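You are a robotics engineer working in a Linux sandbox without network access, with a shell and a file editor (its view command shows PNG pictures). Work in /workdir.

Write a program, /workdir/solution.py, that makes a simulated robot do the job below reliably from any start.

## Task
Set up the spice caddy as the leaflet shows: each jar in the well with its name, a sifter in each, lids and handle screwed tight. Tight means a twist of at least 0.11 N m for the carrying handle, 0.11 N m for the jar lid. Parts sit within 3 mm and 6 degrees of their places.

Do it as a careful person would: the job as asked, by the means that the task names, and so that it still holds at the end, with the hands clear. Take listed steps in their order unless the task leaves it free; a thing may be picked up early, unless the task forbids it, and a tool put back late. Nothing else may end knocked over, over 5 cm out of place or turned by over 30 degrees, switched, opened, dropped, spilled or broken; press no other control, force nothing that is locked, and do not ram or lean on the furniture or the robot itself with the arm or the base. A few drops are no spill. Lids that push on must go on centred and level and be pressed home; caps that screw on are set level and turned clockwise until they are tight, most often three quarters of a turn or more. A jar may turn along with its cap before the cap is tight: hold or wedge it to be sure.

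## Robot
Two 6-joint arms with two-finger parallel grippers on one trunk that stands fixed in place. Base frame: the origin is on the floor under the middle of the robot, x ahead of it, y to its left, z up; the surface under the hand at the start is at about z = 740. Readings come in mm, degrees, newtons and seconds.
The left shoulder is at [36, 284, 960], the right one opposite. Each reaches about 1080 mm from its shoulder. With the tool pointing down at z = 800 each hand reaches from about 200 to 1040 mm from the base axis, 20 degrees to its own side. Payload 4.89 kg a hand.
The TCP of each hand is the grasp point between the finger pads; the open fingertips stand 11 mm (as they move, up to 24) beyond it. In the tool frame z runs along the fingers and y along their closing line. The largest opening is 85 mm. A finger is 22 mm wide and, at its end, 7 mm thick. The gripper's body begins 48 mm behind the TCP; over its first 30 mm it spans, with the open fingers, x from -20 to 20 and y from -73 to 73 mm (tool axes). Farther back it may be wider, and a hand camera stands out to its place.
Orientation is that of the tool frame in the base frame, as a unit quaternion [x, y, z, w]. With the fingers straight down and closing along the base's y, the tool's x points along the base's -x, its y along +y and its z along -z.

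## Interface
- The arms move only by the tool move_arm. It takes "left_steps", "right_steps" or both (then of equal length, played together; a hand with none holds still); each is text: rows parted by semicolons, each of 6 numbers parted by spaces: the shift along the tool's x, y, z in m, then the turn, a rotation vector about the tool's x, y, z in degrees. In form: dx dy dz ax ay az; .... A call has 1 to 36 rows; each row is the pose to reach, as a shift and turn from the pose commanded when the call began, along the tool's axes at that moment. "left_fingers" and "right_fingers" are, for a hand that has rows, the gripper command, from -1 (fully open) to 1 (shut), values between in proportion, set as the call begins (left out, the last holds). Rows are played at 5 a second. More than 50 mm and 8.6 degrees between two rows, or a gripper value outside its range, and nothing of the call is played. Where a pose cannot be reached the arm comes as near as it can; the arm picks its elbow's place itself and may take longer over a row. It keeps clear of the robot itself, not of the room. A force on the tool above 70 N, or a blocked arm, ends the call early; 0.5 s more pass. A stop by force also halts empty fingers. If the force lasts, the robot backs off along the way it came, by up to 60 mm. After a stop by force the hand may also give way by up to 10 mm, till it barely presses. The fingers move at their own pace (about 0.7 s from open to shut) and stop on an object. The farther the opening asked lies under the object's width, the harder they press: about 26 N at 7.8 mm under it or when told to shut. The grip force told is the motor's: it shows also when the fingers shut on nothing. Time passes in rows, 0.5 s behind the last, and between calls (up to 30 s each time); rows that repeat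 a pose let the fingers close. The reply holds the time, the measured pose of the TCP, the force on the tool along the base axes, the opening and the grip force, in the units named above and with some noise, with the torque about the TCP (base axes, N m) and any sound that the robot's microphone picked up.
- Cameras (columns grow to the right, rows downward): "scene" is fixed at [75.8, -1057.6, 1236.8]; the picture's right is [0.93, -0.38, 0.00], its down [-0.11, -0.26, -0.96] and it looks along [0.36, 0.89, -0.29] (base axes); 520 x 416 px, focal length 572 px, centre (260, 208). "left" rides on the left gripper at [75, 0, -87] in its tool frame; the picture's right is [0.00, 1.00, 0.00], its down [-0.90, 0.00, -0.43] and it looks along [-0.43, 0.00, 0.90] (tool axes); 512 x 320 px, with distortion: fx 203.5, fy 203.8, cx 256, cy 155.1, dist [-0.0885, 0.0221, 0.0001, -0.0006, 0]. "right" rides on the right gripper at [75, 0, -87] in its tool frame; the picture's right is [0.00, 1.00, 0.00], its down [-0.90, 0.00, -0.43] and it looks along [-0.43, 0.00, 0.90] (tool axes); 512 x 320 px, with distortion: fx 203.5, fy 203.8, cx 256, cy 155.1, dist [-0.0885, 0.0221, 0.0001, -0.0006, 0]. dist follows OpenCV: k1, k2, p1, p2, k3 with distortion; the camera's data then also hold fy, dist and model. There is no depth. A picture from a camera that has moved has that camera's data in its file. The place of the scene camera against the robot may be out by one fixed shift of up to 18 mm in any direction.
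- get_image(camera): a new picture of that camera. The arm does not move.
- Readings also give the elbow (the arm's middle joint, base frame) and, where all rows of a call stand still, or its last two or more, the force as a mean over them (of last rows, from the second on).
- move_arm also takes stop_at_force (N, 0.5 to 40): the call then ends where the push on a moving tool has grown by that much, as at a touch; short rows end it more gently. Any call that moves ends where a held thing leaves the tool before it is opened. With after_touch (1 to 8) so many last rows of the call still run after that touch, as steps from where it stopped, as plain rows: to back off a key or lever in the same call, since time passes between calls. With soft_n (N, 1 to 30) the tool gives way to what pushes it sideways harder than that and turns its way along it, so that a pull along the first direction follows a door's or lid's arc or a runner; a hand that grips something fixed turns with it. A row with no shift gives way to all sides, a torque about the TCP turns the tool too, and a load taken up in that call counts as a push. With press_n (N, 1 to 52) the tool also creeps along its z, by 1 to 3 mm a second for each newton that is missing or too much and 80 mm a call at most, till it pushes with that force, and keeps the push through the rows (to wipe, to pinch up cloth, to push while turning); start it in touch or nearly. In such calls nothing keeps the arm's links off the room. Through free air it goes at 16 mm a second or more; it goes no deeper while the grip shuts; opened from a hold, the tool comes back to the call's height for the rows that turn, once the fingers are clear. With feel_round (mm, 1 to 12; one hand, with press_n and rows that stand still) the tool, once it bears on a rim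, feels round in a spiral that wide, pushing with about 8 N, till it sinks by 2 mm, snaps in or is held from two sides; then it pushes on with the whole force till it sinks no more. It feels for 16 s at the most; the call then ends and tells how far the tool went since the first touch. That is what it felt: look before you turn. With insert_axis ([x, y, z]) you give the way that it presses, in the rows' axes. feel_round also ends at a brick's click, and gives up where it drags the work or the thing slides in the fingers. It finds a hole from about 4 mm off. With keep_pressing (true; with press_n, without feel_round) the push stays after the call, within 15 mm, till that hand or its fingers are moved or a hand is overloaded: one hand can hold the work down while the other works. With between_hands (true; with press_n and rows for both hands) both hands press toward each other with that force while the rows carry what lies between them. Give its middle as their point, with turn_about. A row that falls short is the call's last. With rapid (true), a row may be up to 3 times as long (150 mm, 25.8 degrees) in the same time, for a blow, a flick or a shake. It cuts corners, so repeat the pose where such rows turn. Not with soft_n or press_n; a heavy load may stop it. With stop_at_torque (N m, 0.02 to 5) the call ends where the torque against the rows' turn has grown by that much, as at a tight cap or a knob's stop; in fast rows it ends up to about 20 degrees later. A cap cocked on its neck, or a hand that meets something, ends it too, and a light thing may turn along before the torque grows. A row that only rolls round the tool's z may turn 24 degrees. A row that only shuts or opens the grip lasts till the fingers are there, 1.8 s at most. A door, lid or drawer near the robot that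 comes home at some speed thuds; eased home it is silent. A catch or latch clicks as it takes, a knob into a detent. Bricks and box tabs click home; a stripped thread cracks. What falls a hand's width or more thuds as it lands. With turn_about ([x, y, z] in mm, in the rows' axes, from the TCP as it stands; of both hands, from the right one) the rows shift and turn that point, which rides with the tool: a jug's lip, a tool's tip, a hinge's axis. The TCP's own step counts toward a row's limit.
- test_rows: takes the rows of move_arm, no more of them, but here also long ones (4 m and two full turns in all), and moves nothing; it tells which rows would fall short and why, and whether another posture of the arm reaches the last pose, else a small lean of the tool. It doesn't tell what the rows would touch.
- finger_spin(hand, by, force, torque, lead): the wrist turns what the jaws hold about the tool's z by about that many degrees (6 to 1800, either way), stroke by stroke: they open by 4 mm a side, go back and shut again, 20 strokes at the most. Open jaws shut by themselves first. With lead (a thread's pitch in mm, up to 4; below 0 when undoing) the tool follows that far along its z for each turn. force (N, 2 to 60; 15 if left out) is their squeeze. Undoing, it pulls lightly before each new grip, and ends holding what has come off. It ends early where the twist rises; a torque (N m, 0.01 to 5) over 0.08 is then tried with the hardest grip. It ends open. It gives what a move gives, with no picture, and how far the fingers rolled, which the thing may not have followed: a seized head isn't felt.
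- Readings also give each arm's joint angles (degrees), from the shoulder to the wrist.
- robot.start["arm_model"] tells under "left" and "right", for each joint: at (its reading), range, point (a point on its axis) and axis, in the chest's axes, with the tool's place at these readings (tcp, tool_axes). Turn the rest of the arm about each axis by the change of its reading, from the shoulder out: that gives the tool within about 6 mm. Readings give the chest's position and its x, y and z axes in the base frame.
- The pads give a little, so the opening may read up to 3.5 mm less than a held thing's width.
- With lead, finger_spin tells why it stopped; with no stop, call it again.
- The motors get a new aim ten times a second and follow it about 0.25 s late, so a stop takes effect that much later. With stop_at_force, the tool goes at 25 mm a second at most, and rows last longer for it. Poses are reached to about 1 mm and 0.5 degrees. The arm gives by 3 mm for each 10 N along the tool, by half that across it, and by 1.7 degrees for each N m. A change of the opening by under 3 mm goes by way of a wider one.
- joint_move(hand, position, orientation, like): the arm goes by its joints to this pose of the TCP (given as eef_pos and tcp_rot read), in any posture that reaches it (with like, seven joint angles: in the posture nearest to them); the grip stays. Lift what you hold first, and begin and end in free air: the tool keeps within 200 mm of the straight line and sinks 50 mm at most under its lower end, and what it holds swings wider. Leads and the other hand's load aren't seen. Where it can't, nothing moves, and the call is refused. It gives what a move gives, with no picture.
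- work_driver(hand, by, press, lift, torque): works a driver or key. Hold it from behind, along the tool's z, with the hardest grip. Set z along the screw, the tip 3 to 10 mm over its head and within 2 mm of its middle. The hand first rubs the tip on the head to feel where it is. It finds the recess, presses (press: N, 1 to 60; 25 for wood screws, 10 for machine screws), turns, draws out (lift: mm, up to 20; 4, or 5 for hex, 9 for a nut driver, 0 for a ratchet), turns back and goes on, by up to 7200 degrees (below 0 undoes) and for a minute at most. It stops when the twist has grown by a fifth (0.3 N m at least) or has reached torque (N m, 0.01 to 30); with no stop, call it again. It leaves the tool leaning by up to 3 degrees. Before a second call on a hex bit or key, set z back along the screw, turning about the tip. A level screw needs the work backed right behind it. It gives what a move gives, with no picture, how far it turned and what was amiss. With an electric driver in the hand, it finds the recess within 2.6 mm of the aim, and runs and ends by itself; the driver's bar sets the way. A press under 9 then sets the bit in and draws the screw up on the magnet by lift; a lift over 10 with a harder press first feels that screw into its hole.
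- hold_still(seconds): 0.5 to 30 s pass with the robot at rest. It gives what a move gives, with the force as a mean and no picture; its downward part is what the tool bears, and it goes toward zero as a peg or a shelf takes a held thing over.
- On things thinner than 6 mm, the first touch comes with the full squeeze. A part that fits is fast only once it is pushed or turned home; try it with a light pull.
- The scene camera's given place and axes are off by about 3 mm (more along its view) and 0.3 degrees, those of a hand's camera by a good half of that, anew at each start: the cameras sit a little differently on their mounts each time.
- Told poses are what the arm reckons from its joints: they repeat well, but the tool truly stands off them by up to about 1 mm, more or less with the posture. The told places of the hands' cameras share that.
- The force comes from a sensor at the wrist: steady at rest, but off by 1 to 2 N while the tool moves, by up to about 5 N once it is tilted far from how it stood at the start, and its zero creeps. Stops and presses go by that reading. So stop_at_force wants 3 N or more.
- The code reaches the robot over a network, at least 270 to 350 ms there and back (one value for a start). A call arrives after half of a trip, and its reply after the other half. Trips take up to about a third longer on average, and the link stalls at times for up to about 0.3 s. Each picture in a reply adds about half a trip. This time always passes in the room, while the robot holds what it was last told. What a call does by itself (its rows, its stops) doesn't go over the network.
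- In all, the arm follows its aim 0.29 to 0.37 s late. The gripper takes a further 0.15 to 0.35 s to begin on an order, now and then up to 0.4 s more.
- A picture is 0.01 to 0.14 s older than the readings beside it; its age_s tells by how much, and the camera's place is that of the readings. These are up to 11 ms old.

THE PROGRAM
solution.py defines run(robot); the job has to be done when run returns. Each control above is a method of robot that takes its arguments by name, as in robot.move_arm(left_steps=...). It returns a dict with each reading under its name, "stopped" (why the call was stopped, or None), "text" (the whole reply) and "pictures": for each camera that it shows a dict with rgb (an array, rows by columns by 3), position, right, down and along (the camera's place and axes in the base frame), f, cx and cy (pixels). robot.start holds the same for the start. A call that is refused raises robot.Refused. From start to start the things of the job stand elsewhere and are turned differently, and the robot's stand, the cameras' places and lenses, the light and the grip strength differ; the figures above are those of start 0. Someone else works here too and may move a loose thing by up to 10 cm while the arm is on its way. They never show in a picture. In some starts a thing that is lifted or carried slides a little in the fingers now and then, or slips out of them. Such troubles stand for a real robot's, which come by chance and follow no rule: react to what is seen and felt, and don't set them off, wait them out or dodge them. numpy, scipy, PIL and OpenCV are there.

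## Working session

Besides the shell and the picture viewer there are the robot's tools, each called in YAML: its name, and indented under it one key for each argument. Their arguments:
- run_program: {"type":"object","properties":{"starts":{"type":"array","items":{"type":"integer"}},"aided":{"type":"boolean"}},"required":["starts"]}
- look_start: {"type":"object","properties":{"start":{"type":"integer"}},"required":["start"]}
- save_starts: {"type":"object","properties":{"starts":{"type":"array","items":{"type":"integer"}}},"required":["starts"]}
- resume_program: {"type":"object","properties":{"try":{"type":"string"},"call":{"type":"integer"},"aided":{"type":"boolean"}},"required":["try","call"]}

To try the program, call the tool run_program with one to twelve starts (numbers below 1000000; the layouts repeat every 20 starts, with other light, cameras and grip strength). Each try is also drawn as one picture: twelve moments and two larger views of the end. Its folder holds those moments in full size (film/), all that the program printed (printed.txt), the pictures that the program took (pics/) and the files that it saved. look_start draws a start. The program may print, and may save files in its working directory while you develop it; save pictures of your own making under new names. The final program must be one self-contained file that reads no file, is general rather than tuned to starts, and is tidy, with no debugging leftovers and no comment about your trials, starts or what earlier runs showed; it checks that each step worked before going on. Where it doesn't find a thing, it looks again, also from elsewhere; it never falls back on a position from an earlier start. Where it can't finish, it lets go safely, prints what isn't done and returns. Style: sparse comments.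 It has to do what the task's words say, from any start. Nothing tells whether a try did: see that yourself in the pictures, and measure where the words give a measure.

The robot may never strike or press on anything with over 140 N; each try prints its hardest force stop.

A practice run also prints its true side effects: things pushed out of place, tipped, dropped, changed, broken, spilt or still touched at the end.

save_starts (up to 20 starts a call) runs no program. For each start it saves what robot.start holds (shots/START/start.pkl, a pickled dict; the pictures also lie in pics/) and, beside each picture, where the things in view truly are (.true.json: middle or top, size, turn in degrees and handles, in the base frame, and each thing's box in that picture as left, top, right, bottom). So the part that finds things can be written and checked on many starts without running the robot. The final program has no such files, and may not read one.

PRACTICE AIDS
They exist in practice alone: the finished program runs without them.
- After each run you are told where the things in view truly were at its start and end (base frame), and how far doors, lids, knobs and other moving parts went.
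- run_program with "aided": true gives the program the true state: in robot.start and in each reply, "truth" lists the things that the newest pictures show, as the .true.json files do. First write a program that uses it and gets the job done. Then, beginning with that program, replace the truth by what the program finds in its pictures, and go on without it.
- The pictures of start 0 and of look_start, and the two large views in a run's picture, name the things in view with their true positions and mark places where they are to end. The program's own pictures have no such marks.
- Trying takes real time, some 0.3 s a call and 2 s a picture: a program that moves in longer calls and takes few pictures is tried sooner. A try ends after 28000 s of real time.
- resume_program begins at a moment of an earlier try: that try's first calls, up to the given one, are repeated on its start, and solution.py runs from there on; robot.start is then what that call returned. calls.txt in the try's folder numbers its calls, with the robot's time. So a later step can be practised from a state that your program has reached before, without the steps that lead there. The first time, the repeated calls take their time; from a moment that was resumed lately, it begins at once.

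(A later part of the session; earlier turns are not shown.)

View /workdir/pics/ends_032.png

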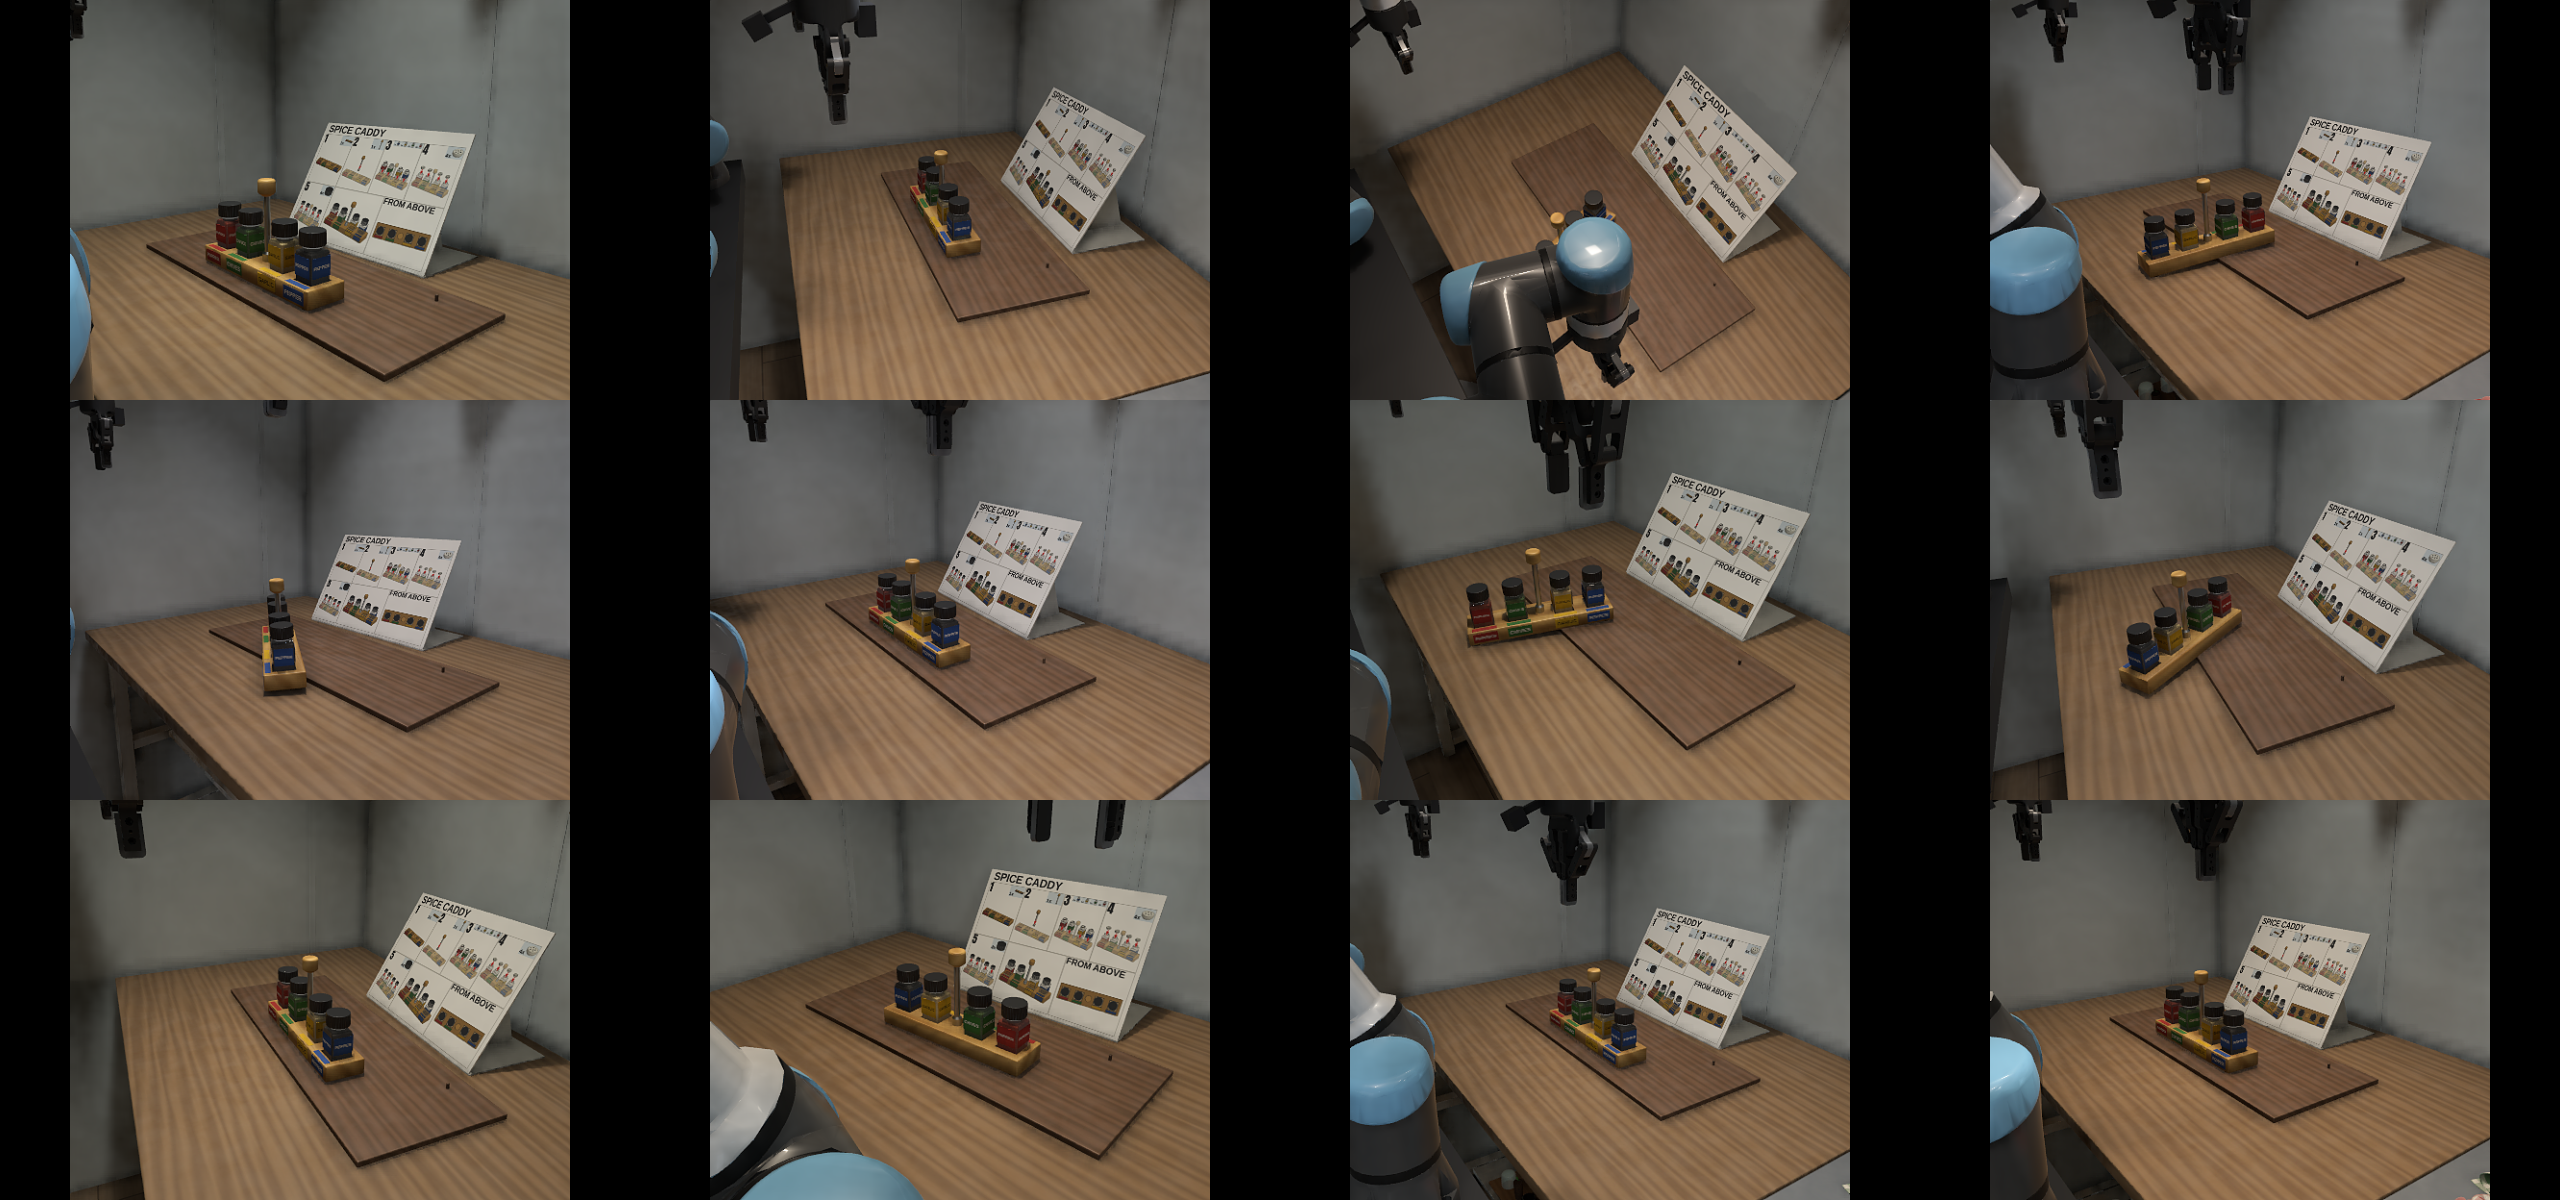

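```bash
cd /workdir; sed -n 1016,1450p solution.py
```

```text
# ---------------------------------------------------------------- arms

ROLL_LIMIT = 168.0
REACH = 805.0
DOWNWARD_STEP = 25.0


@functools.lru_cache(None)
def gripper_skin(width):
    solids = gripper_solids(width) + [box((40, 100), (-23, 23), (-118, -80))]
    return np.vstack([solid.surface(7 if solid.pose[2, 3] > -25 else 14) for solid in solids])


def gap_to(solids, points, radii=0.0):
    """The least distance of points, or of balls about them, from the solids."""
    middle = points.mean(0)
    size = (np.linalg.norm(points - middle, axis=1) + radii).max()
    near = [solid for solid in solids if solid.distance(middle[None])[0] < size + 60]
    return min([(solid.distance(points) - radii).min() for solid in near] + [60.0])


class Hand:
    def __init__(self, robot, name):
        self.robot, self.name, self.side = robot, name, 1 if name == "left" else -1
        self.reply = robot.start
        self.base = np.add(robot.start["chest position"], robot.start["arm_model"][name]["point"][0])
        self.offset = np.zeros(3)
        self.pose = self.measured()
        self.camera = ()
        self.held, self.grip = None, None
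        self.guard = {}

    def reading(self, name):
        return np.asarray(self.reply[f"{self.name}_{name}"], float)

    @property
    def width(self):
        return float(np.clip(self.reading("grip_width"), 0, 85))

    def measured(self):
        return pose_of(self.reading("eef_pos") + self.offset, Rotation.from_quat(self.reading("tcp_rot")).as_matrix())

    def wrist(self, position, pointing):
        """The wrist's middle, the normal of the arm's plane and the axis of the last joint but one."""
        middle = position - 242 * pointing
        out = middle - self.base
        normal = heading(90 + bearing(out) + self.side * np.degrees(np.arcsin(134 / max(np.hypot(*out[:2]), 135))))
        return middle, normal, unit(np.cross(pointing, normal))

    def roll_of(self, pose):
        """The last joint's angle, counterclockwise as seen from behind the tool."""
        axis = self.wrist(pose[:3, 3], pose[:3, 2])[2]
        return np.degrees(np.arctan2(-pose[:3, 1] @ axis, -pose[:3, 0] @ axis))

    def posed(self, position, pointing, roll):
        x = -turn(-pointing * roll) @ self.wrist(position, pointing)[2]
        return pose_of(position, np.stack([x, np.cross(pointing, x), pointing], 1))

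    def stretch(self, pose):
        middle, normal, axis = self.wrist(pose[:3, 3], pose[:3, 2])
        return middle - 100 * axis + 134 * self.side * normal - self.base

    @staticmethod
    def upper_arm(stretch):
        along = np.clip((425 ** 2 - 392 ** 2 + stretch @ stretch) / (2 * np.linalg.norm(stretch)), 0, 425)
        return unit(stretch) * along + unit(UP - unit(stretch) * unit(stretch)[2]) * np.sqrt(425 ** 2 - along ** 2)

    def reaches(self, pose):
        stretch, normal = self.stretch(pose), self.wrist(pose[:3, 3], pose[:3, 2])[1]
        outward, forearm = np.cross(normal, UP), stretch - self.upper_arm(stretch)
        bend = np.arctan2(pose[:3, 2] @ outward, -pose[2, 2]) - np.arctan2(forearm @ outward, -forearm[2])
        return (180 < np.linalg.norm(stretch) < REACH and stretch @ outward > 100 and np.degrees(bend) < 70
                and abs(self.roll_of(pose)) <= ROLL_LIMIT and abs(pose[:3, 2] @ normal) < 0.88)

    def eased(self, pose):
        """The pose, leaning outward if it is too far away."""
        position, pointing = pose[:3, 3], pose[:3, 2]
        normal = self.wrist(position, pointing)[1]
        leaning = (self.posed(position, turn(-normal * lean) @ pointing, self.roll_of(pose)) for lean in range(0, 40, 3))
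        return next((each for each in leaning if np.linalg.norm(self.stretch(each)) < REACH), pose)

    def links(self, pose):
        """Balls that hold the wrist and the forearm: middles and radii."""
        middle, _, axis = self.wrist(pose[:3, 3], pose[:3, 2])
        stretch = self.stretch(pose)
        joints = [middle + 60 * pose[:3, 2], middle, middle - 100 * axis, self.base + stretch,
                  self.base + self.upper_arm(stretch)]
        between = np.vstack([np.linspace(a, b, count)[:-1] for a, b, count in zip(joints, joints[1:], (2, 4, 4, 10))])
        return np.vstack([between, joints[1:]]), np.r_[np.full(len(between), 46.0), 66, 66, 66, 80]

    def skin(self, pose, width):
        return apply(pose, gripper_skin(round(width)))

    def solids(self, pose):
        balls = [Solid(pose_of(middle), (radius,) * 3, True) for middle, radius in zip(*self.links(pose))]
        parts = gripper_solids(round(self.width)) + [box((40, 100), (-23, 23), (-118, -80))]
        return balls + [solid.placed(pose) for solid in parts]

    def call(self, rows, opening=None, **options):
        """Plays rows of shifts and turns. Tells whether they were stopped."""
        options[f"{self.name}_steps"] = self.text(rows)
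        if opening is not None:
            options[f"{self.name}_fingers"] = float(np.clip(1 - opening / 42.5, -1, 1))
        self.reply = self.robot.move_arm(**options)
        return bool(self.reply["stopped"]) or "out of reach" in self.reply["text"]

    @staticmethod
    def text(rows):
        return "; ".join(" ".join(f"{value:.6f}" for value in np.r_[row[:3] / 1000, row[3:]]) for row in rows)

    def line_to(self, start, goal, step=45.0):
        """Poses along a straight line, with the last joint kept inside its range."""
        ends = [np.r_[pose[:3, 3], pose[:3, 2], self.roll_of(pose)] for pose in (start, goal)]
        for count in itertools.count(max(int(np.ceil(np.linalg.norm(ends[1][:3] - ends[0][:3]) / step)), 1)):
            poses = [self.posed(p[:3], unit(p[3:6]), p[6]) for p in np.linspace(*ends, count + 1)]
            if all(np.trace(a[:3, :3].T @ b[:3, :3]) > 1 + 2 * np.cos(np.radians(8.3)) for a, b in zip(poses, poses[1:])):
                return poses[1:]

    def rows_to(self, poses):
        """Rows for as many of the poses as one call takes."""
        steps = [inverse(self.pose) @ pose for pose in poses[:36]]
        rows = (np.r_[step[:3, 3], turn_vector(step)] for step in steps)
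        return list(itertools.takewhile(lambda row: np.linalg.norm(row[3:]) < 165, rows))

    def path(self, goals, step=45.0):
        return [pose for a, b in zip((self.pose, *goals), goals)
                for pose in self.line_to(a, b, min(step, DOWNWARD_STEP) if b[2, 3] < a[2, 3] - 20 else step)]

    def can_follow(self, *goals):
        """Asks the robot whether the arm gets along a way."""
        poses, rows = self.path(goals), [np.zeros(6)]
        for index in np.unique(np.linspace(0, len(poses) - 1, 30).astype(int)):
            step = inverse(self.pose) @ poses[index]
            turns = [turn_vector(step) - full * unit(turn_vector(step)) for full in (0, 360)]
            rows.append(np.r_[step[:3, 3], min(turns, key=lambda vector: np.linalg.norm(vector - rows[-1][3:]))])
        text = self.robot.test_rows(**{f"{self.name}_steps": self.text(rows[1:])})["text"]
        return "fall short" not in text

    def check_held(self):
        if self.held and self.width < 2 * self.held.radius - 8:
            part, self.held = self.held, None
            part.fell_at = self.pose[:3, 3]
            raise Problem(f"the {part.name} slipped out of the fingers")

    def move(self, *goals, opening=None, settle=0, step=45.0):
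        """Goes through free air. Once it has met something there, it goes slowly and stops at a touch."""
        poses = self.path(goals, step)
        poses += poses[-1:] * settle
        while poses:
            rows = self.rows_to(poses)
            stopped = self.call(rows, opening, **self.guard)
            self.pose = self.measured() if stopped else poses[len(rows) - 1]
            poses, opening = poses[len(rows):], None
            if self.reply["stopped"]:
                self.guard = {"stop_at_force": 15}
            self.check_held()
            if stopped:
                raise Problem(f"the {self.name} arm was stopped ({self.reply['stopped'] or 'out of reach'})")

    def feel(self, goal, force=5.0, step=5.0):
        """Goes straight to the goal or until it touches. Returns the way that is left."""
        start = self.pose
        poses = self.line_to(start, goal, max(step, np.linalg.norm(goal[:3, 3] - start[:3, 3]) / 35))
        left = 0.0
        way = unit(goal[:3, 3] - start[:3, 3])
        if self.call(self.rows_to(poses), stop_at_force=force):
            left = max((goal[:3, 3] - self.measured()[:3, 3]) @ way, 0.01)
        self.pose = shifted(goal, -left * way)
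        self.check_held()
        return left

    def roll(self, angle, step=23.0, pitch=0.0, **options):
        """Rolls clockwise about the tool's axis. Returns the angle made and whether it was stopped."""
        count = int(np.ceil(abs(angle) / step))
        rows = np.linspace(0, 1, count + 1)[1:, None] * (0, 0, pitch * angle / 360, 0, 0, angle)
        stopped = self.call(rows, **options)
        if stopped:
            angle = self.roll_of(self.pose) - self.roll_of(self.measured())
        self.pose = self.pose @ pose_of(UP * pitch * angle / 360, turn(UP * angle))
        return angle, stopped

    def set_fingers(self, opening):
        self.call(np.zeros((1, 6)), opening)

    def close_on(self, part, opening):
        self.set_fingers(0)
        if not -4.5 < self.width - 2 * part.radius < 2.5:
            self.set_fingers(opening)
            raise Problem(f"the {part.name} was not gripped squarely")

    def picture(self):
        reply = self.robot.get_image(camera=self.name)
        return reply["pictures"][self.name]

    def view_of(self, picture):
        view = View(picture, self.width, *self.camera)
        if self.held:
            view.blockers += [solid.placed(view.tool @ self.grip) for solid in self.held.shape.hull]
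        return view

    def look(self):
        """Takes a picture at rest, whose camera place also tells the hand's pose."""
        view = self.view_of(self.picture())
        self.pose, self.offset = view.tool, view.tool[:3, 3] - self.reading("eef_pos")
        return view


# ---------------------------------------------------------------- the job

GRIP_DEPTH = {"handle": 28.0, "jar": 29.0, "sifter": 6.0, "lid": 17.0}
# Per kind: the height of its middle over the caddy's top when set down, the way it goes in,
# and by how much it may seem to stop short of that.
SET_HEIGHT = {"handle": 78.5, "jar": 25.0, "sifter": 76.0, "lid": 78.0}
WAY_IN = {"handle": 8.5, "jar": 25.0, "sifter": 6.0, "lid": 17.0}
SLACK = {"handle": 4.5, "jar": 8.0, "sifter": 3.0, "lid": 3.0}
OVERTRAVEL = 13.0
PLAY = {"handle": 1.2, "jar": 0.7, "sifter": 0.7, "lid": 0.6}
AIM_OFFSET, AIM_SPREAD = (-0.5, 0.0), (1.0, 0.5)
PLAINLY_SEEN = {"handle": 0.38, "jar": 0.39, "sifter": 0.1, "lid": 0.52}
# Angles by which a part may have swung in the fingers, and by how much better it then has to fit the picture.
SWINGS = (((0, -5, 5), 0.04), ((-28, -20, -12, 12, 20, 28), 0.13))
# Leans of the tool for gripping a part whose tilt is below so many degrees.
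LEANS = {8: (25, 45, 55), 60: (15, 0, -25), 172: (45, 35, 55, 0, -25, -45), 181: (45, 35, 55, 0)}
HANDING_OVER, LAST_RESORT = 90.0, 200.0
PITCH = {"handle": 1.0, "lid": 3.0}
THREAD_TURN = {"handle": 1080.0, "lid": 465.0}
TIGHTENING_TORQUE = 0.22
# Stops with the tool upright, where the straight way is not free: the share of that way, and a shift ahead.
DETOURS = ((0, 0), (1, 0), (0.5, 130), (0, 100), (1, 100), (0.5, -130))
SURVEYS = (((480, 310), (640, 310), (800, 310), (800, 100), (640, 100), (480, 100)),
           ((420, 200), (570, 340), (720, 200), (850, 200), (720, 30), (560, 30)))


def backed(pose, distance):
    return shifted(pose, -distance * pose[:3, 2])


def grip_height(part):
    """How far the TCP stands over the middle of a part that is held from above."""
    return part.top - GRIP_DEPTH[part.kind] + tip_depth(2 * part.radius)


def over_spot(part, pose):
    """The pose from which a held part is felt down onto the table."""
    return shifted(pose, UP * (55 if part.is_disc else 110))


def reaches_from_above(hand, part, pose):
    return all(hand.reaches(hand.posed(apply(pose, UP * (grip_height(part) + rise)), -pose[:3, 2], 0)) for rise in (0, 70))


class Job:
    def __init__(self, robot):
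        self.robot, self.world = robot, World()
        self.hands = [Hand(robot, name) for name in HANDS]
        self.holder = None
        self.in_work, self.setters = None, self.hands
        self.stand_checked = False
        self.unseen = []

    def other(self, hand):
        return self.hands[hand is self.hands[0]]

    def nearer_hand(self, place):
        return min(self.hands, key=lambda hand: np.linalg.norm(hand.base - place))

    # ------------------------------------------------------------ getting about

    def rest_pose(self, hand):
        return pose_of((360, 370 * hand.side, 1200), DOWN)

    def park(self, hand):
        if np.linalg.norm(hand.pose[:3, 3] - self.rest_pose(hand)[:3, 3]) > 20:
            self.travel(hand, self.rest_pose(hand))
            hand.pose = hand.measured()

    def engage(self, hand):
        """Parks the other hand, and this one before it if it is in the way."""
        other = self.other(hand)
        if self.route(other, self.rest_pose(other)) is None:
            self.park(hand)
        self.park(other)

    def move_both(self, goals):
        lines = [hand.line_to(hand.pose, goal) for hand, goal in zip(self.hands, goals)]
        count = max(map(len, lines)) + 1
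        steps = {f"{hand.name}_steps": hand.text(hand.rows_to((poses + poses[-1:] * count)[:count]))
                 for hand, poses in zip(self.hands, lines)}
        reply = self.robot.move_arm(**steps)
        for hand in self.hands:
            hand.reply = reply
            hand.pose = hand.measured()
        for hand in self.hands:
            hand.check_held()

    def surroundings(self, hand, but=(), other_at=None):
        """What a hand has to keep clear of: things that it may come close to, and things that it should not."""
        world, other = self.world, self.other(hand)
        ground = [box((-2000, 2000), (-2000, 2000), (0, TABLE_Z)), *world.board.hull()]
        other_at = self.rest_pose(other) if other_at is None else other_at
        return ground, world.hulls(but) + world.leaflet, world.walls[:2] + other.solids(other_at)

    @staticmethod
    def clearance(hand, pose, widths, surroundings, load=np.zeros((0, 3))):
        ground, things, large = surroundings
        skin = np.vstack([hand.skin(pose, width) for width in widths])
        loaded = np.vstack([skin, apply(pose, load)])
        margins = np.minimum(np.linalg.norm(loaded[::3] - pose[:3, 3], axis=1) / 10, 10)
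        return min(4 * gap_to(ground, skin), gap_to(things, loaded), gap_to(large, loaded[::3], margins),
                   gap_to(ground + things + large, *hand.links(pose)))

    def route(self, hand, goal, opening=None):
        """A way up, across and down, high enough to pass over every loose thing wherever it may stand."""
        world, start, goal = self.world, hand.pose, hand.eased(goal)
        load = apply(hand.grip, hand.held.shape.skin) if hand.held else np.zeros((0, 3))
        widths = [max(hand.width, opening or 0)]
        surroundings = self.surroundings(hand, other_at=self.other(hand).pose)
        wanted = min([self.clearance(hand, pose, widths, surroundings, load) - 2 for pose in (start, goal)] + [25])
        lowest, options = min(start[2, 3], goal[2, 3]), []
        if np.linalg.norm((goal - start)[:2, 3]) > 40:
            tallest = max([2 * part.top for part in world.parts if part.seat is None and part is not hand.held] + [50])
            below = max(-(np.vstack([load, gripper_skin(0)]) @ pose[2, :3]).min() for pose in (start, goal))
            lowest = max(lowest, BOARD_Z + tallest + 20 + below)
        for detour, rise in [*(([], rise) for rise in range(0, 300, 20)), *itertools.product(zip(DETOURS), range(0, 300, 70))]:
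            a, b = (hand.eased(shifted(pose, UP * max(lowest + rise - pose[2, 3], 0))) for pose in (start, goal))
            via = [hand.posed((a + along * (b - a))[:3, 3] + (ahead, 0, 0), -UP, hand.roll_of(b if along > 0.5 else a))
                   for along, ahead in detour]
            if not all(map(hand.reaches, via)):
                continue
            clear = min(self.clearance(hand, pose, widths, surroundings, load)
                        for ends in zip([a, *via], [*via, b]) for pose in hand.line_to(*ends, 30))
            options.append((clear, [a] * int(a[2, 3] > start[2, 3] + 1) + via + [b] * int(b[2, 3] > goal[2, 3] + 1) + [goal]))
            if clear >= wanted:
                break
        clear, stops = max(options, key=first)
        return stops if clear >= min(wanted, 6) else None

    def can_get_to(self, hand, approach, goal, opening=None):
        stops = self.route(hand, approach, opening)
        return stops is not None and hand.can_follow(*stops, backed(goal, -4))

    def travel(self, hand, goal, opening=None):
        stops = self.route(hand, goal, opening)
        if stops is None:
            raise Problem(f"the {hand.name} hand has no free way")
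        hand.move(*stops, opening=opening, settle=2)

    # ------------------------------------------------------------ looking

    def survey(self, route):
        """Looks over the whole table with both cameras."""
        pictures = []
        for number, (x, y) in enumerate(route):
            goals = [hand.eased(pose_of((x, y - 440 * i, 1070), turn((0, 10 * (x < 700), 0)) @ DOWN))
                     for i, hand in enumerate(self.hands)]
            if number == 0 and self.world.limits is None:
                self.move_both([shifted(hand.pose, UP * max(1070 - hand.pose[2, 3], 0)) for hand in self.hands])
            elif number == 0:
                for hand in self.hands:
                    self.engage(hand)
            self.move_both(goals)
            pictures.append([hand.picture() for hand in self.hands])
        views = []
        for hand, own in zip(self.hands, zip(*pictures)):
            hand.camera = hand.camera or calibrate(own)
            views += [hand.view_of(picture) for picture in own]
        return views

    def find(self, wanted):
        """Surveys the table, by a second route too if a part is missing. Tells whether any of the wanted things was seen."""
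        world, held, caddy_seen = self.world, [hand.held for hand in self.hands], False
        for route in SURVEYS:
            views = self.survey(route)
            if world.limits is None:
                world.find_furniture(views)
            if not caddy_seen:
                world.find_board(views)
                for part in world.parts:
                    if part.seat is None:
                        part.pose = None
                caddy_seen = world.find_caddy(views)
            if caddy_seen:
                world.find_parts(views, but=held)
                if not world.missing(but=held):
                    break
        if world.caddy.pose is None:
            raise Problem("the caddy was not found")
        return caddy_seen and any(thing.pose is not None for thing in wanted)

    def find_part(self, choices):
        """Finds one of the parts: on the table, or else at the caddy, on the side table or against some other thing."""
        if self.find(choices):
            return
        world, searched = self.world, []
        loose = [thing.centre for thing in world.known(but=[world.caddy]) if thing.seat is None]
        aside = grid((450, 740), [world.limits[0, 1] - 90], [TABLE_Z]) if choices[0].is_disc else []
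        for place in [*apply(world.caddy.pose, grid((-80, 80), [0], [0])), *aside, *loose]:
            if all(np.linalg.norm(place - earlier) > 100 for earlier in searched):
                searched.append(place)
                if self.inspect(choices[0], place):
                    return
        raise Problem(f"the {choices[0].name} was not found")

    def look(self, hand):
        view = hand.look()
        self.world.forget_moved(view)
        return view

    def look_about(self, hand, place):
        """Three views of a place's neighbourhood."""
        views = []
        for dx, dy in ((-60, 0), (20, 70), (20, -70)):
            spot = np.clip(place[:2] + (dx, dy), (400, self.world.limits[0, 1]), (860, self.world.limits[1, 1] - 230))
            spots = np.linspace(spot, (500, 300 * hand.side), 40)
            poses = (hand.eased(pose_of((*spot, 1100 if hand.held else 1030), DOWN)) for spot in spots)
            self.travel(hand, next(filter(hand.reaches, poses)), None if hand.held else 85)
            views.append(hand.look())
        return views

    def inspect(self, part, place):
        """Looks closely for a part near a place; it may also have dropped into a seat. Tells whether it was found."""
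        world, hand = self.world, self.nearer_hand(place)
        self.engage(hand)
        views = self.look_about(hand, place)
        if np.linalg.norm((place - world.caddy.centre)[:2]) < 190 and (world.track_caddy(*views) or world.find_caddy(views)):
            for jar in world.jars if part.pose is None or world.over_caddy(part.centre) else ():
                seat = self.seat_for(part, jar)
                kinds = [other.kind for other in world.stack_at(seat[0, 3]) if other is not part]
                vacant = part.kind not in kinds and ("jar" in kinds or not part.is_disc)
                if vacant and self.sits(part, seat, views, PLAINLY_SEEN[part.kind]):
                    part.pose, part.seat = world.caddy.pose @ seat, seat if part.spice in (None, jar.spice) else None
                    return True
        world.locate(part, views, place)
        return part.pose is not None
```

```bash
cd /workdir; sed -n 1450,1875p solution.py
```

```text
    # ------------------------------------------------------------ picking up

    @staticmethod
    def grips(part, pose):
        """Poses of the tool from which a part that lies so may be taken, each with a cost."""
        tip, tilt = tip_depth(2 * part.radius), angle_between(pose[:3, 2], UP)
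        top = pose_of(UP * grip_height(part), DOWN)
        around = range(0, 360, 90 if part.kind == "jar" else 15)
        level = bearing(np.cross(UP, pose[:3, 2]) @ pose[:3, :3])
        level -= wrap(level, 90) * (part.kind == "jar")
        spots = {"jar": (2, -30), "handle": (60,), "lid": (0,), "sifter": (3,)}[part.kind]
        depths = {"jar": (10, 7), "handle": (15, 9)}.get(part.kind, (11,) if 60 <= tilt < 120 else (7, 3, 1.5))
        leans = next(leans for below, leans in LEANS.items() if tilt < below)
        lowest = apply(pose, part.shape.skin)[:, 2].min() + 1.5
        found = [(pose @ pose_of(UP * short, turn(UP * angle)) @ top, 12 * short)
                 for short in ((0, 4.5) if part.kind == "jar" else (0,)) for angle in around if tilt < 8]
        for hinge, flip in itertools.product([level] if 8 <= tilt < 172 else around, (-90, 90)):
            spin = turn(UP * (hinge + flip))
            if 8 <= tilt < 60:
                found += [(pose @ pose_of(rotation=turn(UP * off) @ spin) @ top, abs(off) / 5)
                          for off in (0, -20, 20, -45, 45, 90) if off % 90 == 0 or part.kind != "jar"]
            for lean, height in itertools.product(leans, spots):
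                if height != spots[0] and tilt - lean < 80:
                    continue
                spot = apply(pose, UP * height)
                rotation = pose[:3, :3] @ turn(heading(hinge) * (lean - tilt)) @ spin @ DOWN
                corner = rotation @ (np.clip(-20 * rotation[2, 0], -11, 11), 0, tip)
                cost = 25 + abs(lean - 45) / 5 + 80 * (tilt - lean > 60) - 10 * rotation[2, 0] + (spots[0] - height) / 2
                cost += LAST_RESORT * (tilt < 8) + 70 * (tilt - lean > 150)
                # The pads' lowest corner comes that deep under the spot.
                found += [(pose_of(spot - UP * depth - corner, rotation), cost - depth / 2)
                          for depth in {min(spot[2] - lowest, depth) for depth in depths}]
        return found

    def grip_options(self, hand, part, pose, without=()):
        """The grips for which there is room: cost, tool pose and opening."""
        width, surroundings, options = 2 * part.radius, self.surroundings(hand, but=[part, *without]), []
        for goal, cost in self.grips(part, pose):
            if options and cost > LAST_RESORT or not (hand.reaches(goal) and hand.reaches(backed(goal, 45))):
                continue
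            cost += abs(hand.roll_of(goal)) / 25 + max(-hand.side * (pose[1, 3] - self.world.caddy.centre[1]), 0) / 8
            for spare in (26, 12):
                clear = self.clearance(hand, goal, (width, width + spare), surroundings)
                if clear > 1:
                    clear = min(clear, *(self.clearance(hand, backed(goal, d), [width + spare], surroundings) for d in (40, 80)))
                if clear > 1:
                    options.append((cost - 2 * min(clear, 18) - spare, goal, width + spare))
                if clear > 11:
                    break
        return options

    def plan_pick(self, part):
        """The best hand, tool pose and opening for a part; after failures, others."""
        stack = [] if part.seat is None else self.world.stack_at(part.seat[0, 3])
        options = [(cost + HANDING_OVER * (part.tilt < 60 and hand not in self.setters), goal, opening, hand)
                   for hand in self.hands for cost, goal, opening in self.grip_options(hand, part, part.pose, stack)]
        options.sort(key=first)
        skipped = 2 * max(part.failures - 1, 0) % max(len(options), 1)
        for _, goal, opening, hand in (options[skipped:] + options[:skipped])[:40]:
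            self.engage(hand)
            if self.can_get_to(hand, backed(goal, 50 + GRIP_DEPTH[part.kind]), goal, opening):
                return hand, goal, opening
        if part is self.in_work:
            self.make_room(part)
        raise Problem(f"the {part.name} could not be reached")

    def make_room(self, part):
        """Puts aside a jar that hems the part in, or its nearest loose neighbour, or else pushes it into the open."""
        world, skin = self.world, apply(part.pose, part.shape.skin)
        neighbours = [(gap_to(other.hull(), skin), other) for other in world.known(but=[world.caddy, part]) if other.seat is None]
        gap, neighbour = min(neighbours, key=first, default=(np.inf, None))
        if (world.over_caddy(part.centre) or part.failures > 3) and (stack := self.stack_beside(skin)):
            for thing in reversed(stack):
                self.put_aside(self.pick(thing))
            part.pose = None
            if self.inspect(part, skin.mean(0)) and part.seat is None:
                self.put_aside(self.pick(part))
        elif gap < 55 and part.failures < 4:
            self.put_aside(self.pick(neighbour))
        elif part.failures and gap_to(world.hulls(but=[part]) + world.leaflet + world.walls[:2], skin) < 40:
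            self.push_free(part)

    def stack_beside(self, skin):
        """An unclosed jar next to a part's skin, with what sits on it; of two, the one that the part does not lean on."""
        stacks = [self.world.stack_at(x) for x in WELLS.values()]
        upper = skin[skin[:, 2] > skin[:, 2].mean()]
        gaps = [(gap_to(stack[0].hull(), upper), stack) for stack in stacks if stack and not stack[-1].turned]
        return max((entry for entry in gaps if entry[0] < 45), key=first, default=(0, []))[1]

    def ways_out(self, part, body):
        """Level shifts that give the points of a part more room, the best first."""
        world = self.world
        things, found = world.hulls(but=[part]) + world.leaflet + world.walls, []
        barriers = things + world.board.hull()
        for way in (heading(angle) * distance for angle in range(0, 360, 15) for distance in (45, 70)):
            room = gap_to(things, body + way)
            if room > gap_to(things, body) + 12 and all(
                    gap_to([solid], np.vstack([body + way * along for along in (0.25, 0.5, 0.75, 1)]))
                    > min(gap_to([solid], body), 0) - 3 for solid in barriers):
                found.append((np.linalg.norm(way) / 5 - min(room, 40), way))
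        return list(map(second, sorted(found, key=first)))

    def pushes(self, part):
        """Pushes of the part's thick end for which the shut fingers have room: hand, start pose and shift."""
        spot, skin = apply(part.pose, UP * 60 * (part.kind == "handle")), apply(part.pose, part.shape.skin)
        body = skin[np.linalg.norm(skin - spot, axis=1) < 30] if part.kind == "handle" else skin
        spot[2] = min(spot[2], body[:, 2].min() + 14)
        for way, lean, roll, hand in itertools.product(self.ways_out(part, body), (0, 30), (0, 90, 180, 270), self.hands):
            rotation = turn(UP * bearing(way)) @ turn((0, -lean, 0)) @ turn(UP * roll) @ DOWN
            in_line = body[np.abs((body - spot) @ unit(np.cross(UP, way))) < 14]
            tip = spot + unit(way) * (((in_line - spot) @ unit(way)).min() - 17)
            start, surroundings = pose_of(tip - rotation[:, 2] * tip_depth(0), rotation), self.surroundings(hand, but=[part])
            poses = [backed(start, 90), backed(start, 45), start, shifted(start, way / 2), shifted(start, way)]
            if gap_to(part.hull(), hand.skin(start, 0)) > 2 and all(
                    hand.reaches(pose) and self.clearance(hand, pose, [0], surroundings) > 1 for pose in poses):
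                yield hand, start, way

    def push_free(self, part):
        for hand, start, way in itertools.islice(self.pushes(part), 12):
            self.engage(hand)
            if self.can_get_to(hand, backed(start, 90), start):
                self.travel(hand, backed(start, 90), 0)
                if not hand.feel(start):
                    hand.feel(shifted(start, way), 6.0, 3.0)
                    part.pose = shifted(part.pose, (hand.pose - start)[:3, 3])
                    hand.move(start, step=10)
                hand.move(backed(start, 90), step=20)
                return

    def look_from(self, hand, part, pose, opening):
        """A close view of a part. If that sits in the caddy, the pose follows the caddy."""
        if part.seat is not None:
            relative = inverse(part.pose) @ pose
            return self.hover(hand, lambda: part.pose @ relative, opening)
        self.travel(hand, pose, opening)
        return hand.look()

    def pick(self, part):
        world = self.world
        for _ in range(6):
            hand, planned, opening = self.plan_pick(part)
            self.engage(hand)
            view = self.look_from(hand, part, backed(planned, 50 + GRIP_DEPTH[part.kind]), opening)
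            if part.seat is None and not world.track(part, [view]):
                if not self.inspect(part, part.centre) or part.seat is not None:
                    raise Problem(f"the {part.name} is not where it was")
                continue
            goal = min(map(first, self.grips(part, part.pose)), key=lambda pose: mismatch(pose, planned))
            if mismatch(goal, planned) < 12 and not world.proves_upside_down(part, view):
                break
        else:
            raise Problem(f"the {part.name} does not stay in one place")
        hand.move(backed(goal, 16 + GRIP_DEPTH[part.kind]))
        if hand.feel(goal, 6.0) > 2.5:
            raise Problem(f"the fingers met something on the way to the {part.name}")
        hand.close_on(part, opening)
        hand.held, hand.grip = part, self.squared(inverse(hand.pose) @ part.pose)
        part.pose = part.seat = None
        hand.move(shifted(hand.pose, UP * 5), hand.eased(shifted(backed(hand.pose, 15), UP * 30)), step=20)
        return hand

    @staticmethod
    def squared(grip):
        """The pose in which the closing fingers leave a part: in their middle and square to them."""
        axis = unit(grip[:3, 2] * (1, 0, 1))
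        return pose_of(grip[:3, 3] * (1, 0, 1), np.stack([np.cross((0, 1, 0), axis), (0, 1, 0), axis], 1))

    def measure_grip(self, hand, view):
        """Fits the held part's pose between the fingers, where it may have slid. Tells whether that worked."""
        part, bare, expected, axes = hand.held, copy.copy(view), view.tool @ hand.grip, view.tool[:3, :3]
        bare.blockers = view.blockers[:-len(part.shape.hull)]
        from_above = angle_between(hand.grip[:3, 2], -UP) < 22
        if part.kind == "sifter" and from_above:
            found = [(*fit_holes(shifted(expected, -slide * UP), bare), slide) for slide in (0, 2, 4)]
            pose, darkness, _ = min(found, key=lambda each: np.linalg.norm((each[0] - expected)[:2, 3]) + 0.4 * each[2])
            if darkness < 0.6:
                starts = [pose_of(expected[:3, 3], turn(axes[:, 1] * swing) @ expected[:3, :3]) for swing in range(-24, 25, 6)]
                pose, darkness = max((fit_holes(start, bare, 8) for start in starts), key=second)
            seen = darkness > 0.35
        else:
            pose, agree, _ = fit(part.shape, expected, [bare], (2, 0.2, 0.5, 0.2, 3 if part.top > 20 else 0.3, 0.2), axes=axes)
            for swings, margin in [((0,), 0.04)] if part.kind == "handle" else SWINGS:
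                starts = [shifted(view.tool @ pose_of(UP * 17, turn((0, swing, 0))) @ shifted(hand.grip, UP * -17), -slide * UP)
                          for slide in (-6, -3, 0, 3, 6, 9) for swing in swings]
                moved = max((fit(part.shape, start, [bare], (3, 0.2, 3, 0.2, 4, 0.2), axes=axes) for start in starts), key=second)
                if moved[1] > agree + margin:
                    pose, agree, _ = moved
            seen = agree > 0.25
            if part.kind == "handle" and from_above:
                pose, contrast = fit_collar(pose, bare)
                seen = seen and contrast > 0.1
        if seen:
            hand.grip = inverse(view.tool) @ pose
        return seen

    # ------------------------------------------------------------ putting down

    def release(self, hand, spare=12):
        part, hand.held = hand.held, None
        part.pose = hand.pose @ hand.grip
        hand.set_fingers(2 * part.radius + spare)

    def free_place(self, hand, tilt):
        """A pose with that tilt in which the held part can be put on the table, and taken up again."""
        world, part, surroundings = self.world, hand.held, self.surroundings(hand)
        spots = grid(np.arange(420, 860, 20), np.arange(world.limits[0, 1] + 150, world.limits[1, 1] - 200, 20), [BOARD_Z + 15])
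        room = np.min([solid.distance(spots) for solid in surroundings[1] + self.unseen], 0)
        cost = np.linalg.norm((spots - hand.pose[:3, 3])[:, :2], axis=1) - 5 * np.minimum(room, 95)
        cost += 1000 * np.array([not self.is_handy(part, pose_of(spot + UP * 70)) for spot in spots])
        usable = (room > 55) & (np.abs(world.past_board(spots) - 10) > 55)
        swing = np.degrees(np.arctan2(hand.grip[0, 2], -hand.grip[2, 2]))
        rotation = DOWN @ turn((0, swing - np.copysign(tilt, swing), 0)) @ hand.grip[:3, :3]
        load, options = apply(hand.grip, part.shape.skin), []
        for spot in spots[usable][np.argsort(cost[usable])][:240:3]:
            for spin in (turn(UP * angle) for angle in range(0, 360, 20)):
                place = pose_of(world.settled(part, spin @ rotation, spot[None])[0], spin @ rotation)
                goal = place @ inverse(hand.grip)
                if goal[2, 2] < -0.4 and hand.reaches(goal) and hand.reaches(shifted(backed(goal, 70), UP * 100)):
                    clear = min(self.clearance(hand, pose, [2 * part.radius + 24], surroundings, load)
                                for pose in (shifted(goal, UP * 8), backed(goal, 70)))
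                    again = [0] if clear < 8 or tilt % 180 == 0 else map(first, self.grip_options(hand, part, place))
                    if clear >= 8 and min(again, default=np.inf) < 15:
                        options.append((mismatch(goal, hand.pose) / 20 - min(clear, 25), place))
            if len(options) > 8:
                break
        goals = ((place, place @ inverse(hand.grip)) for _, place in sorted(options, key=first))
        return next((place for place, goal in goals if self.can_get_to(hand, over_spot(part, goal), goal)), None)

    def put_aside(self, hand):
        """Stands the held part upright on a free spot; if the grip does not allow that, lays it on its side."""
        part = hand.held
        hand.move(hand.pose, settle=1)
        self.measure_grip(hand, self.look(hand))
        places = (self.free_place(hand, tilt) for tilt in {"sifter": (0, 80, 92, 180), "lid": (0, 90, 180)}.get(part.kind, (0, 90)))
        place = next((place for place in places if place is not None), None)
        if place is None:
            raise Problem(f"there is no free spot for the {part.name}")
        goal = place @ inverse(hand.grip)
        self.travel(hand, over_spot(part, goal))
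        if hand.feel(shifted(goal, UP * 35), 10.0):
            self.unseen.append(cylinder(50, -50, 100).placed(pose_of(place[:3, 3])))
            raise Problem(f"the spot for the {part.name} is not free")
        measured = self.measure_grip(hand, self.look(hand))
        goal = place @ inverse(hand.grip)
        hand.move(shifted(goal, UP * (16 if measured else 34)))
        hand.feel(shifted(goal, UP * -5), 4.0, 2.5)
        self.release(hand, 24)
        part.pose, part.failures = place, min(part.failures, 1)
        hand.move(backed(hand.pose, 70), step=25)

    @staticmethod
    def seat_for(part, jar):
        if part.kind == "handle":
            return pose_of(UP * SET_HEIGHT["handle"])
        return pose_of((WELLS[jar.spice], 0, SET_HEIGHT[part.kind]))

    def plan_place(self, hand, seat):
        """The seat, turned so that the hand is clear there and its camera sees the caddy."""
        world, part = self.world, hand.held
        surroundings, options = self.surroundings(hand, world.stack_at(seat[0, 3])), []
        for angle in range(0, 360, 90 if part.kind == "jar" else 10):
            spun = seat @ pose_of(rotation=turn(UP * angle))
            goal = world.caddy.pose @ spun @ inverse(hand.grip)
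            if hand.reaches(goal) and hand.reaches(backed(goal, 60)):
                clear = min(self.clearance(hand, backed(goal, d), [2 * part.radius + 12], surroundings)
                            for d in (12 * (part.kind == "jar"), 20, 40, 70))
                towards_camera = goal[:3, 0] @ world.caddy.pose[:3, :3]
                blind = abs(towards_camera[0]) + 2 * max(-towards_camera[0] * np.sign(seat[0, 3]), 0)
                options.append((abs(hand.roll_of(goal)) / 40 + 6 * blind - 3 * min(clear, 12), clear, spun))
        if not options or min(options, key=first)[1] < 1:
            raise Problem(f"the place of the {part.name} cannot be reached")
        return min(options, key=first)[2]

    def find_caddy_again(self, hand):
        if not self.world.find_caddy(self.look_about(hand, self.world.caddy.centre)):
            if not self.find([self.world.caddy]):
                raise Problem("the caddy was not found")
            self.engage(hand)

    def hover(self, hand, plan, opening=None):
        """Brings the hand to a pose that is planned from the caddy's, and measures the caddy from there."""
        world = self.world
        for _ in range(4):
            goal, before = plan(), world.caddy.pose
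            self.travel(hand, goal, opening)
            view = self.look(hand)
            if not world.track_caddy(view):
                self.find_caddy_again(hand)
            elif mismatch(world.caddy.pose, before) < 12:
                return view
        raise Problem("the caddy could not be measured")

    def sits(self, part, seat, views, least_agreement=0.3):
        """Whether the views show a part at its seat."""
        world = self.world
        expected, others = world.caddy.pose @ seat, world.hulls(but=[part, *world.stack_at(seat[0, 3])])

        def is_there(pose, agree):
            return agree > least_agreement and np.linalg.norm((pose - expected)[:3, 3]) < (4 if agree > 0.3 else 2.5)

        if part.kind == "sifter":
            return np.mean([is_there(*fit_holes(expected, view)) for view in views]) > 0.5
        pose, agree, _ = fit(part.shape, expected, views, SEATED, others, world.caddy.pose[:3, :3])
        askew = world.cocked(part, seat[0, 3]) if part.kind == "lid" and agree < 0.58 else []
        return is_there(pose, agree) and all(fit(part.shape, start, views, LOOSE, others)[1] < agree for start in askew)

    def check_vacant(self, part, seat, view):
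        """A sifter or lid that went astray may have dropped into this very seat."""
        twins = [other for other in self.world.parts if other.name == part.name and other is not part]
        strays = [twin for twin in twins if twin.seat is None and (twin.failures or twin.pose is None)]
        if strays and self.sits(part, seat, [view], max(PLAINLY_SEEN[part.kind], 0.25)):
            stray = max(strays, key=lambda other: other.pose is None)
            stray.pose, stray.seat = self.world.caddy.pose @ seat, seat
            raise Problem(f"a {part.name} sits there already")

    def aim_at_sifter(self, seat, view):
        """Shifts a lid's seat to the sifter as it is seen, since a jar has play in its well."""
        world = self.world
        sifter = next(part for part in world.stack_at(seat[0, 3]) if part.kind == "sifter")
        pose, darkness = fit_holes(sifter.pose, view)
        if darkness < 0.17:
            sifter.seat = sifter.pose = None
            raise Problem("a jar has lost its sifter")
        return shifted(seat, (pose[:3, 3] - sifter.centre) @ world.caddy.pose[:3, :3])

    def touch_down(self, hand, aim, seat):
        """Lowers the held part until it touches. Returns how far it stays over its seat."""
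        world, resting = self.world, self.world.caddy.pose
        short = hand.feel(shifted(aim, -OVERTRAVEL * world.caddy.axis), 4.0, 3.0) - OVERTRAVEL
        # A caddy that rests on the board's edge tips under the touch.
        if short < SLACK[hand.held.kind] and world.caddy.tilt > 1.2 and world.track_caddy(hand.look()):
            short += max(((resting - world.caddy.pose) @ seat)[2, 3] - 1, 0)
            world.set_caddy(resting)
        return short

    def has_caught(self, hand, seat):
        """Lifts the held lid a little. Tells whether the jar comes along."""
        world, stack = self.world, self.world.stack_at(seat[0, 3])
        jar, axis = stack[0], world.caddy.axis
        hand.move(shifted(hand.pose, 16 * axis), settle=2, step=8)
        view, others = hand.look(), world.hulls(but=stack)
        stays, follows = (fit(jar.shape, shifted(jar.pose, rise * axis), [view], SEATED, others)[1] for rise in (0, 15))
        return follows > stays + 0.08

    def lower_into(self, hand, seat):
        """Tries the likeliest spots for the held part, one after another. Tells whether it went in."""
        kind, axis = hand.held.kind, self.world.caddy.axis
        goal, above = self.world.caddy.pose @ seat @ inverse(hand.grip), axis * (WAY_IN[kind] + 6)
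        offsets = grid(np.arange(-4.4, 3.5, 0.2), np.arange(-2.6, 2.7, 0.2), [0])
        belief = (1 + np.square((offsets[:, :2] - AIM_OFFSET) / AIM_SPREAD).sum(1) / 4) ** -3
        apart = np.linalg.norm(offsets[:, None] - offsets, axis=2)
        enters = 1 / (1 + (apart / PLAY[kind]) ** 6)
        way = shifted(goal, above + 14 * axis)
        for _ in range(12):
            best = (enters @ belief).argmax()
            aim = goal @ pose_of(offsets[best])
            hand.move(way, shifted(aim, above), settle=1, step=25)
            short, way = self.touch_down(hand, aim, seat), shifted(aim, above)
            if 1 - OVERTRAVEL < short < SLACK[kind]:
                return True
            if kind == "lid" and self.has_caught(hand, seat):
                hand.feel(shifted(hand.pose, -19 * axis), 4.0, 3.0)
                return True
            if short < 0:
                break
            belief *= 1 - 0.98 * enters[best]
            if kind == "lid":
                passes_sifter = 1 / (1 + (apart[best] / 1.6) ** 6)
                belief *= 0.2 + (passes_sifter if short < 11 else 1 - passes_sifter)
        hand.move(shifted(way, 20 * axis), step=20)
        return False

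    def insert(self, hand, jar):
        world, part = self.world, hand.held
        lookout = UP * (WAY_IN[part.kind] + {"handle": 25, "jar": 25, "sifter": 45, "lid": 78}[part.kind])

        def above_seat():
            return world.caddy.pose @ shifted(self.plan_place(hand, self.seat_for(part, jar)), lookout) @ inverse(hand.grip)

        for _ in range(2):
            view = self.hover(hand, above_seat)
            if not self.measure_grip(hand, view) or angle_between(hand.grip[:3, 2], -UP) > 7:
                raise Problem(f"the {part.name} does not sit well in the fingers")
            seat = self.plan_place(hand, self.seat_for(part, jar))
            self.check_vacant(part, seat, view)
            if part.kind == "lid":
                seat = self.aim_at_sifter(seat, view)
            if self.lower_into(hand, seat):
                break
        else:
            raise Problem(f"the {part.name} does not go in")
        self.release(hand)
        part.seat = seat
        hand.move(hand.eased(shifted(hand.pose, world.caddy.axis * (GRIP_DEPTH[part.kind] + 50))), settle=2, step=30)
        view = hand.look()
        world.track_caddy(view)
        if not self.sits(part, seat, [view]):
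            part.seat = None
            raise Problem(f"the {part.name} does not sit in its place")

    def fit_in(self, choices, jar=None):
        """Takes one of the parts to its place. If need be, it is first stood up or brought within the other hand's reach."""
        for _ in range(7):
            loose = [part for part in choices if part.seat is None]
            if all(part.pose is None for part in loose):
                return self.find_part(loose)
            seat = self.world.caddy.pose @ self.seat_for(loose[0], jar)
            self.setters = [hand for hand in self.hands if reaches_from_above(hand, loose[0], seat)] or self.hands
            if self.in_work not in loose or self.in_work.pose is None:
                self.in_work = min((part for part in loose if part.pose is not None), key=self.awkwardness)
            hand = self.pick(self.in_work)
            if hand in self.setters and angle_between(hand.grip[:3, 2], -UP) < 5:
                return self.insert(hand, jar)
            self.put_aside(hand)
        raise Problem(f"the {self.in_work.name} does not stay upright")

    def is_handy(self, part, pose):
        """Whether a hand that reaches the part's seat could take it from above."""
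        return any(reaches_from_above(hand, part, pose) for hand in self.setters)

    def awkwardness(self, part):
        room = gap_to(self.world.hulls(but=[part]), apply(part.pose, part.shape.skin))
        handy = self.is_handy(part, pose_of(part.centre))
        return part.tilt / 10 - min(room, 30) - 15 * handy + part.failures * 20 - 500 * self.world.over_caddy(part.centre)
```

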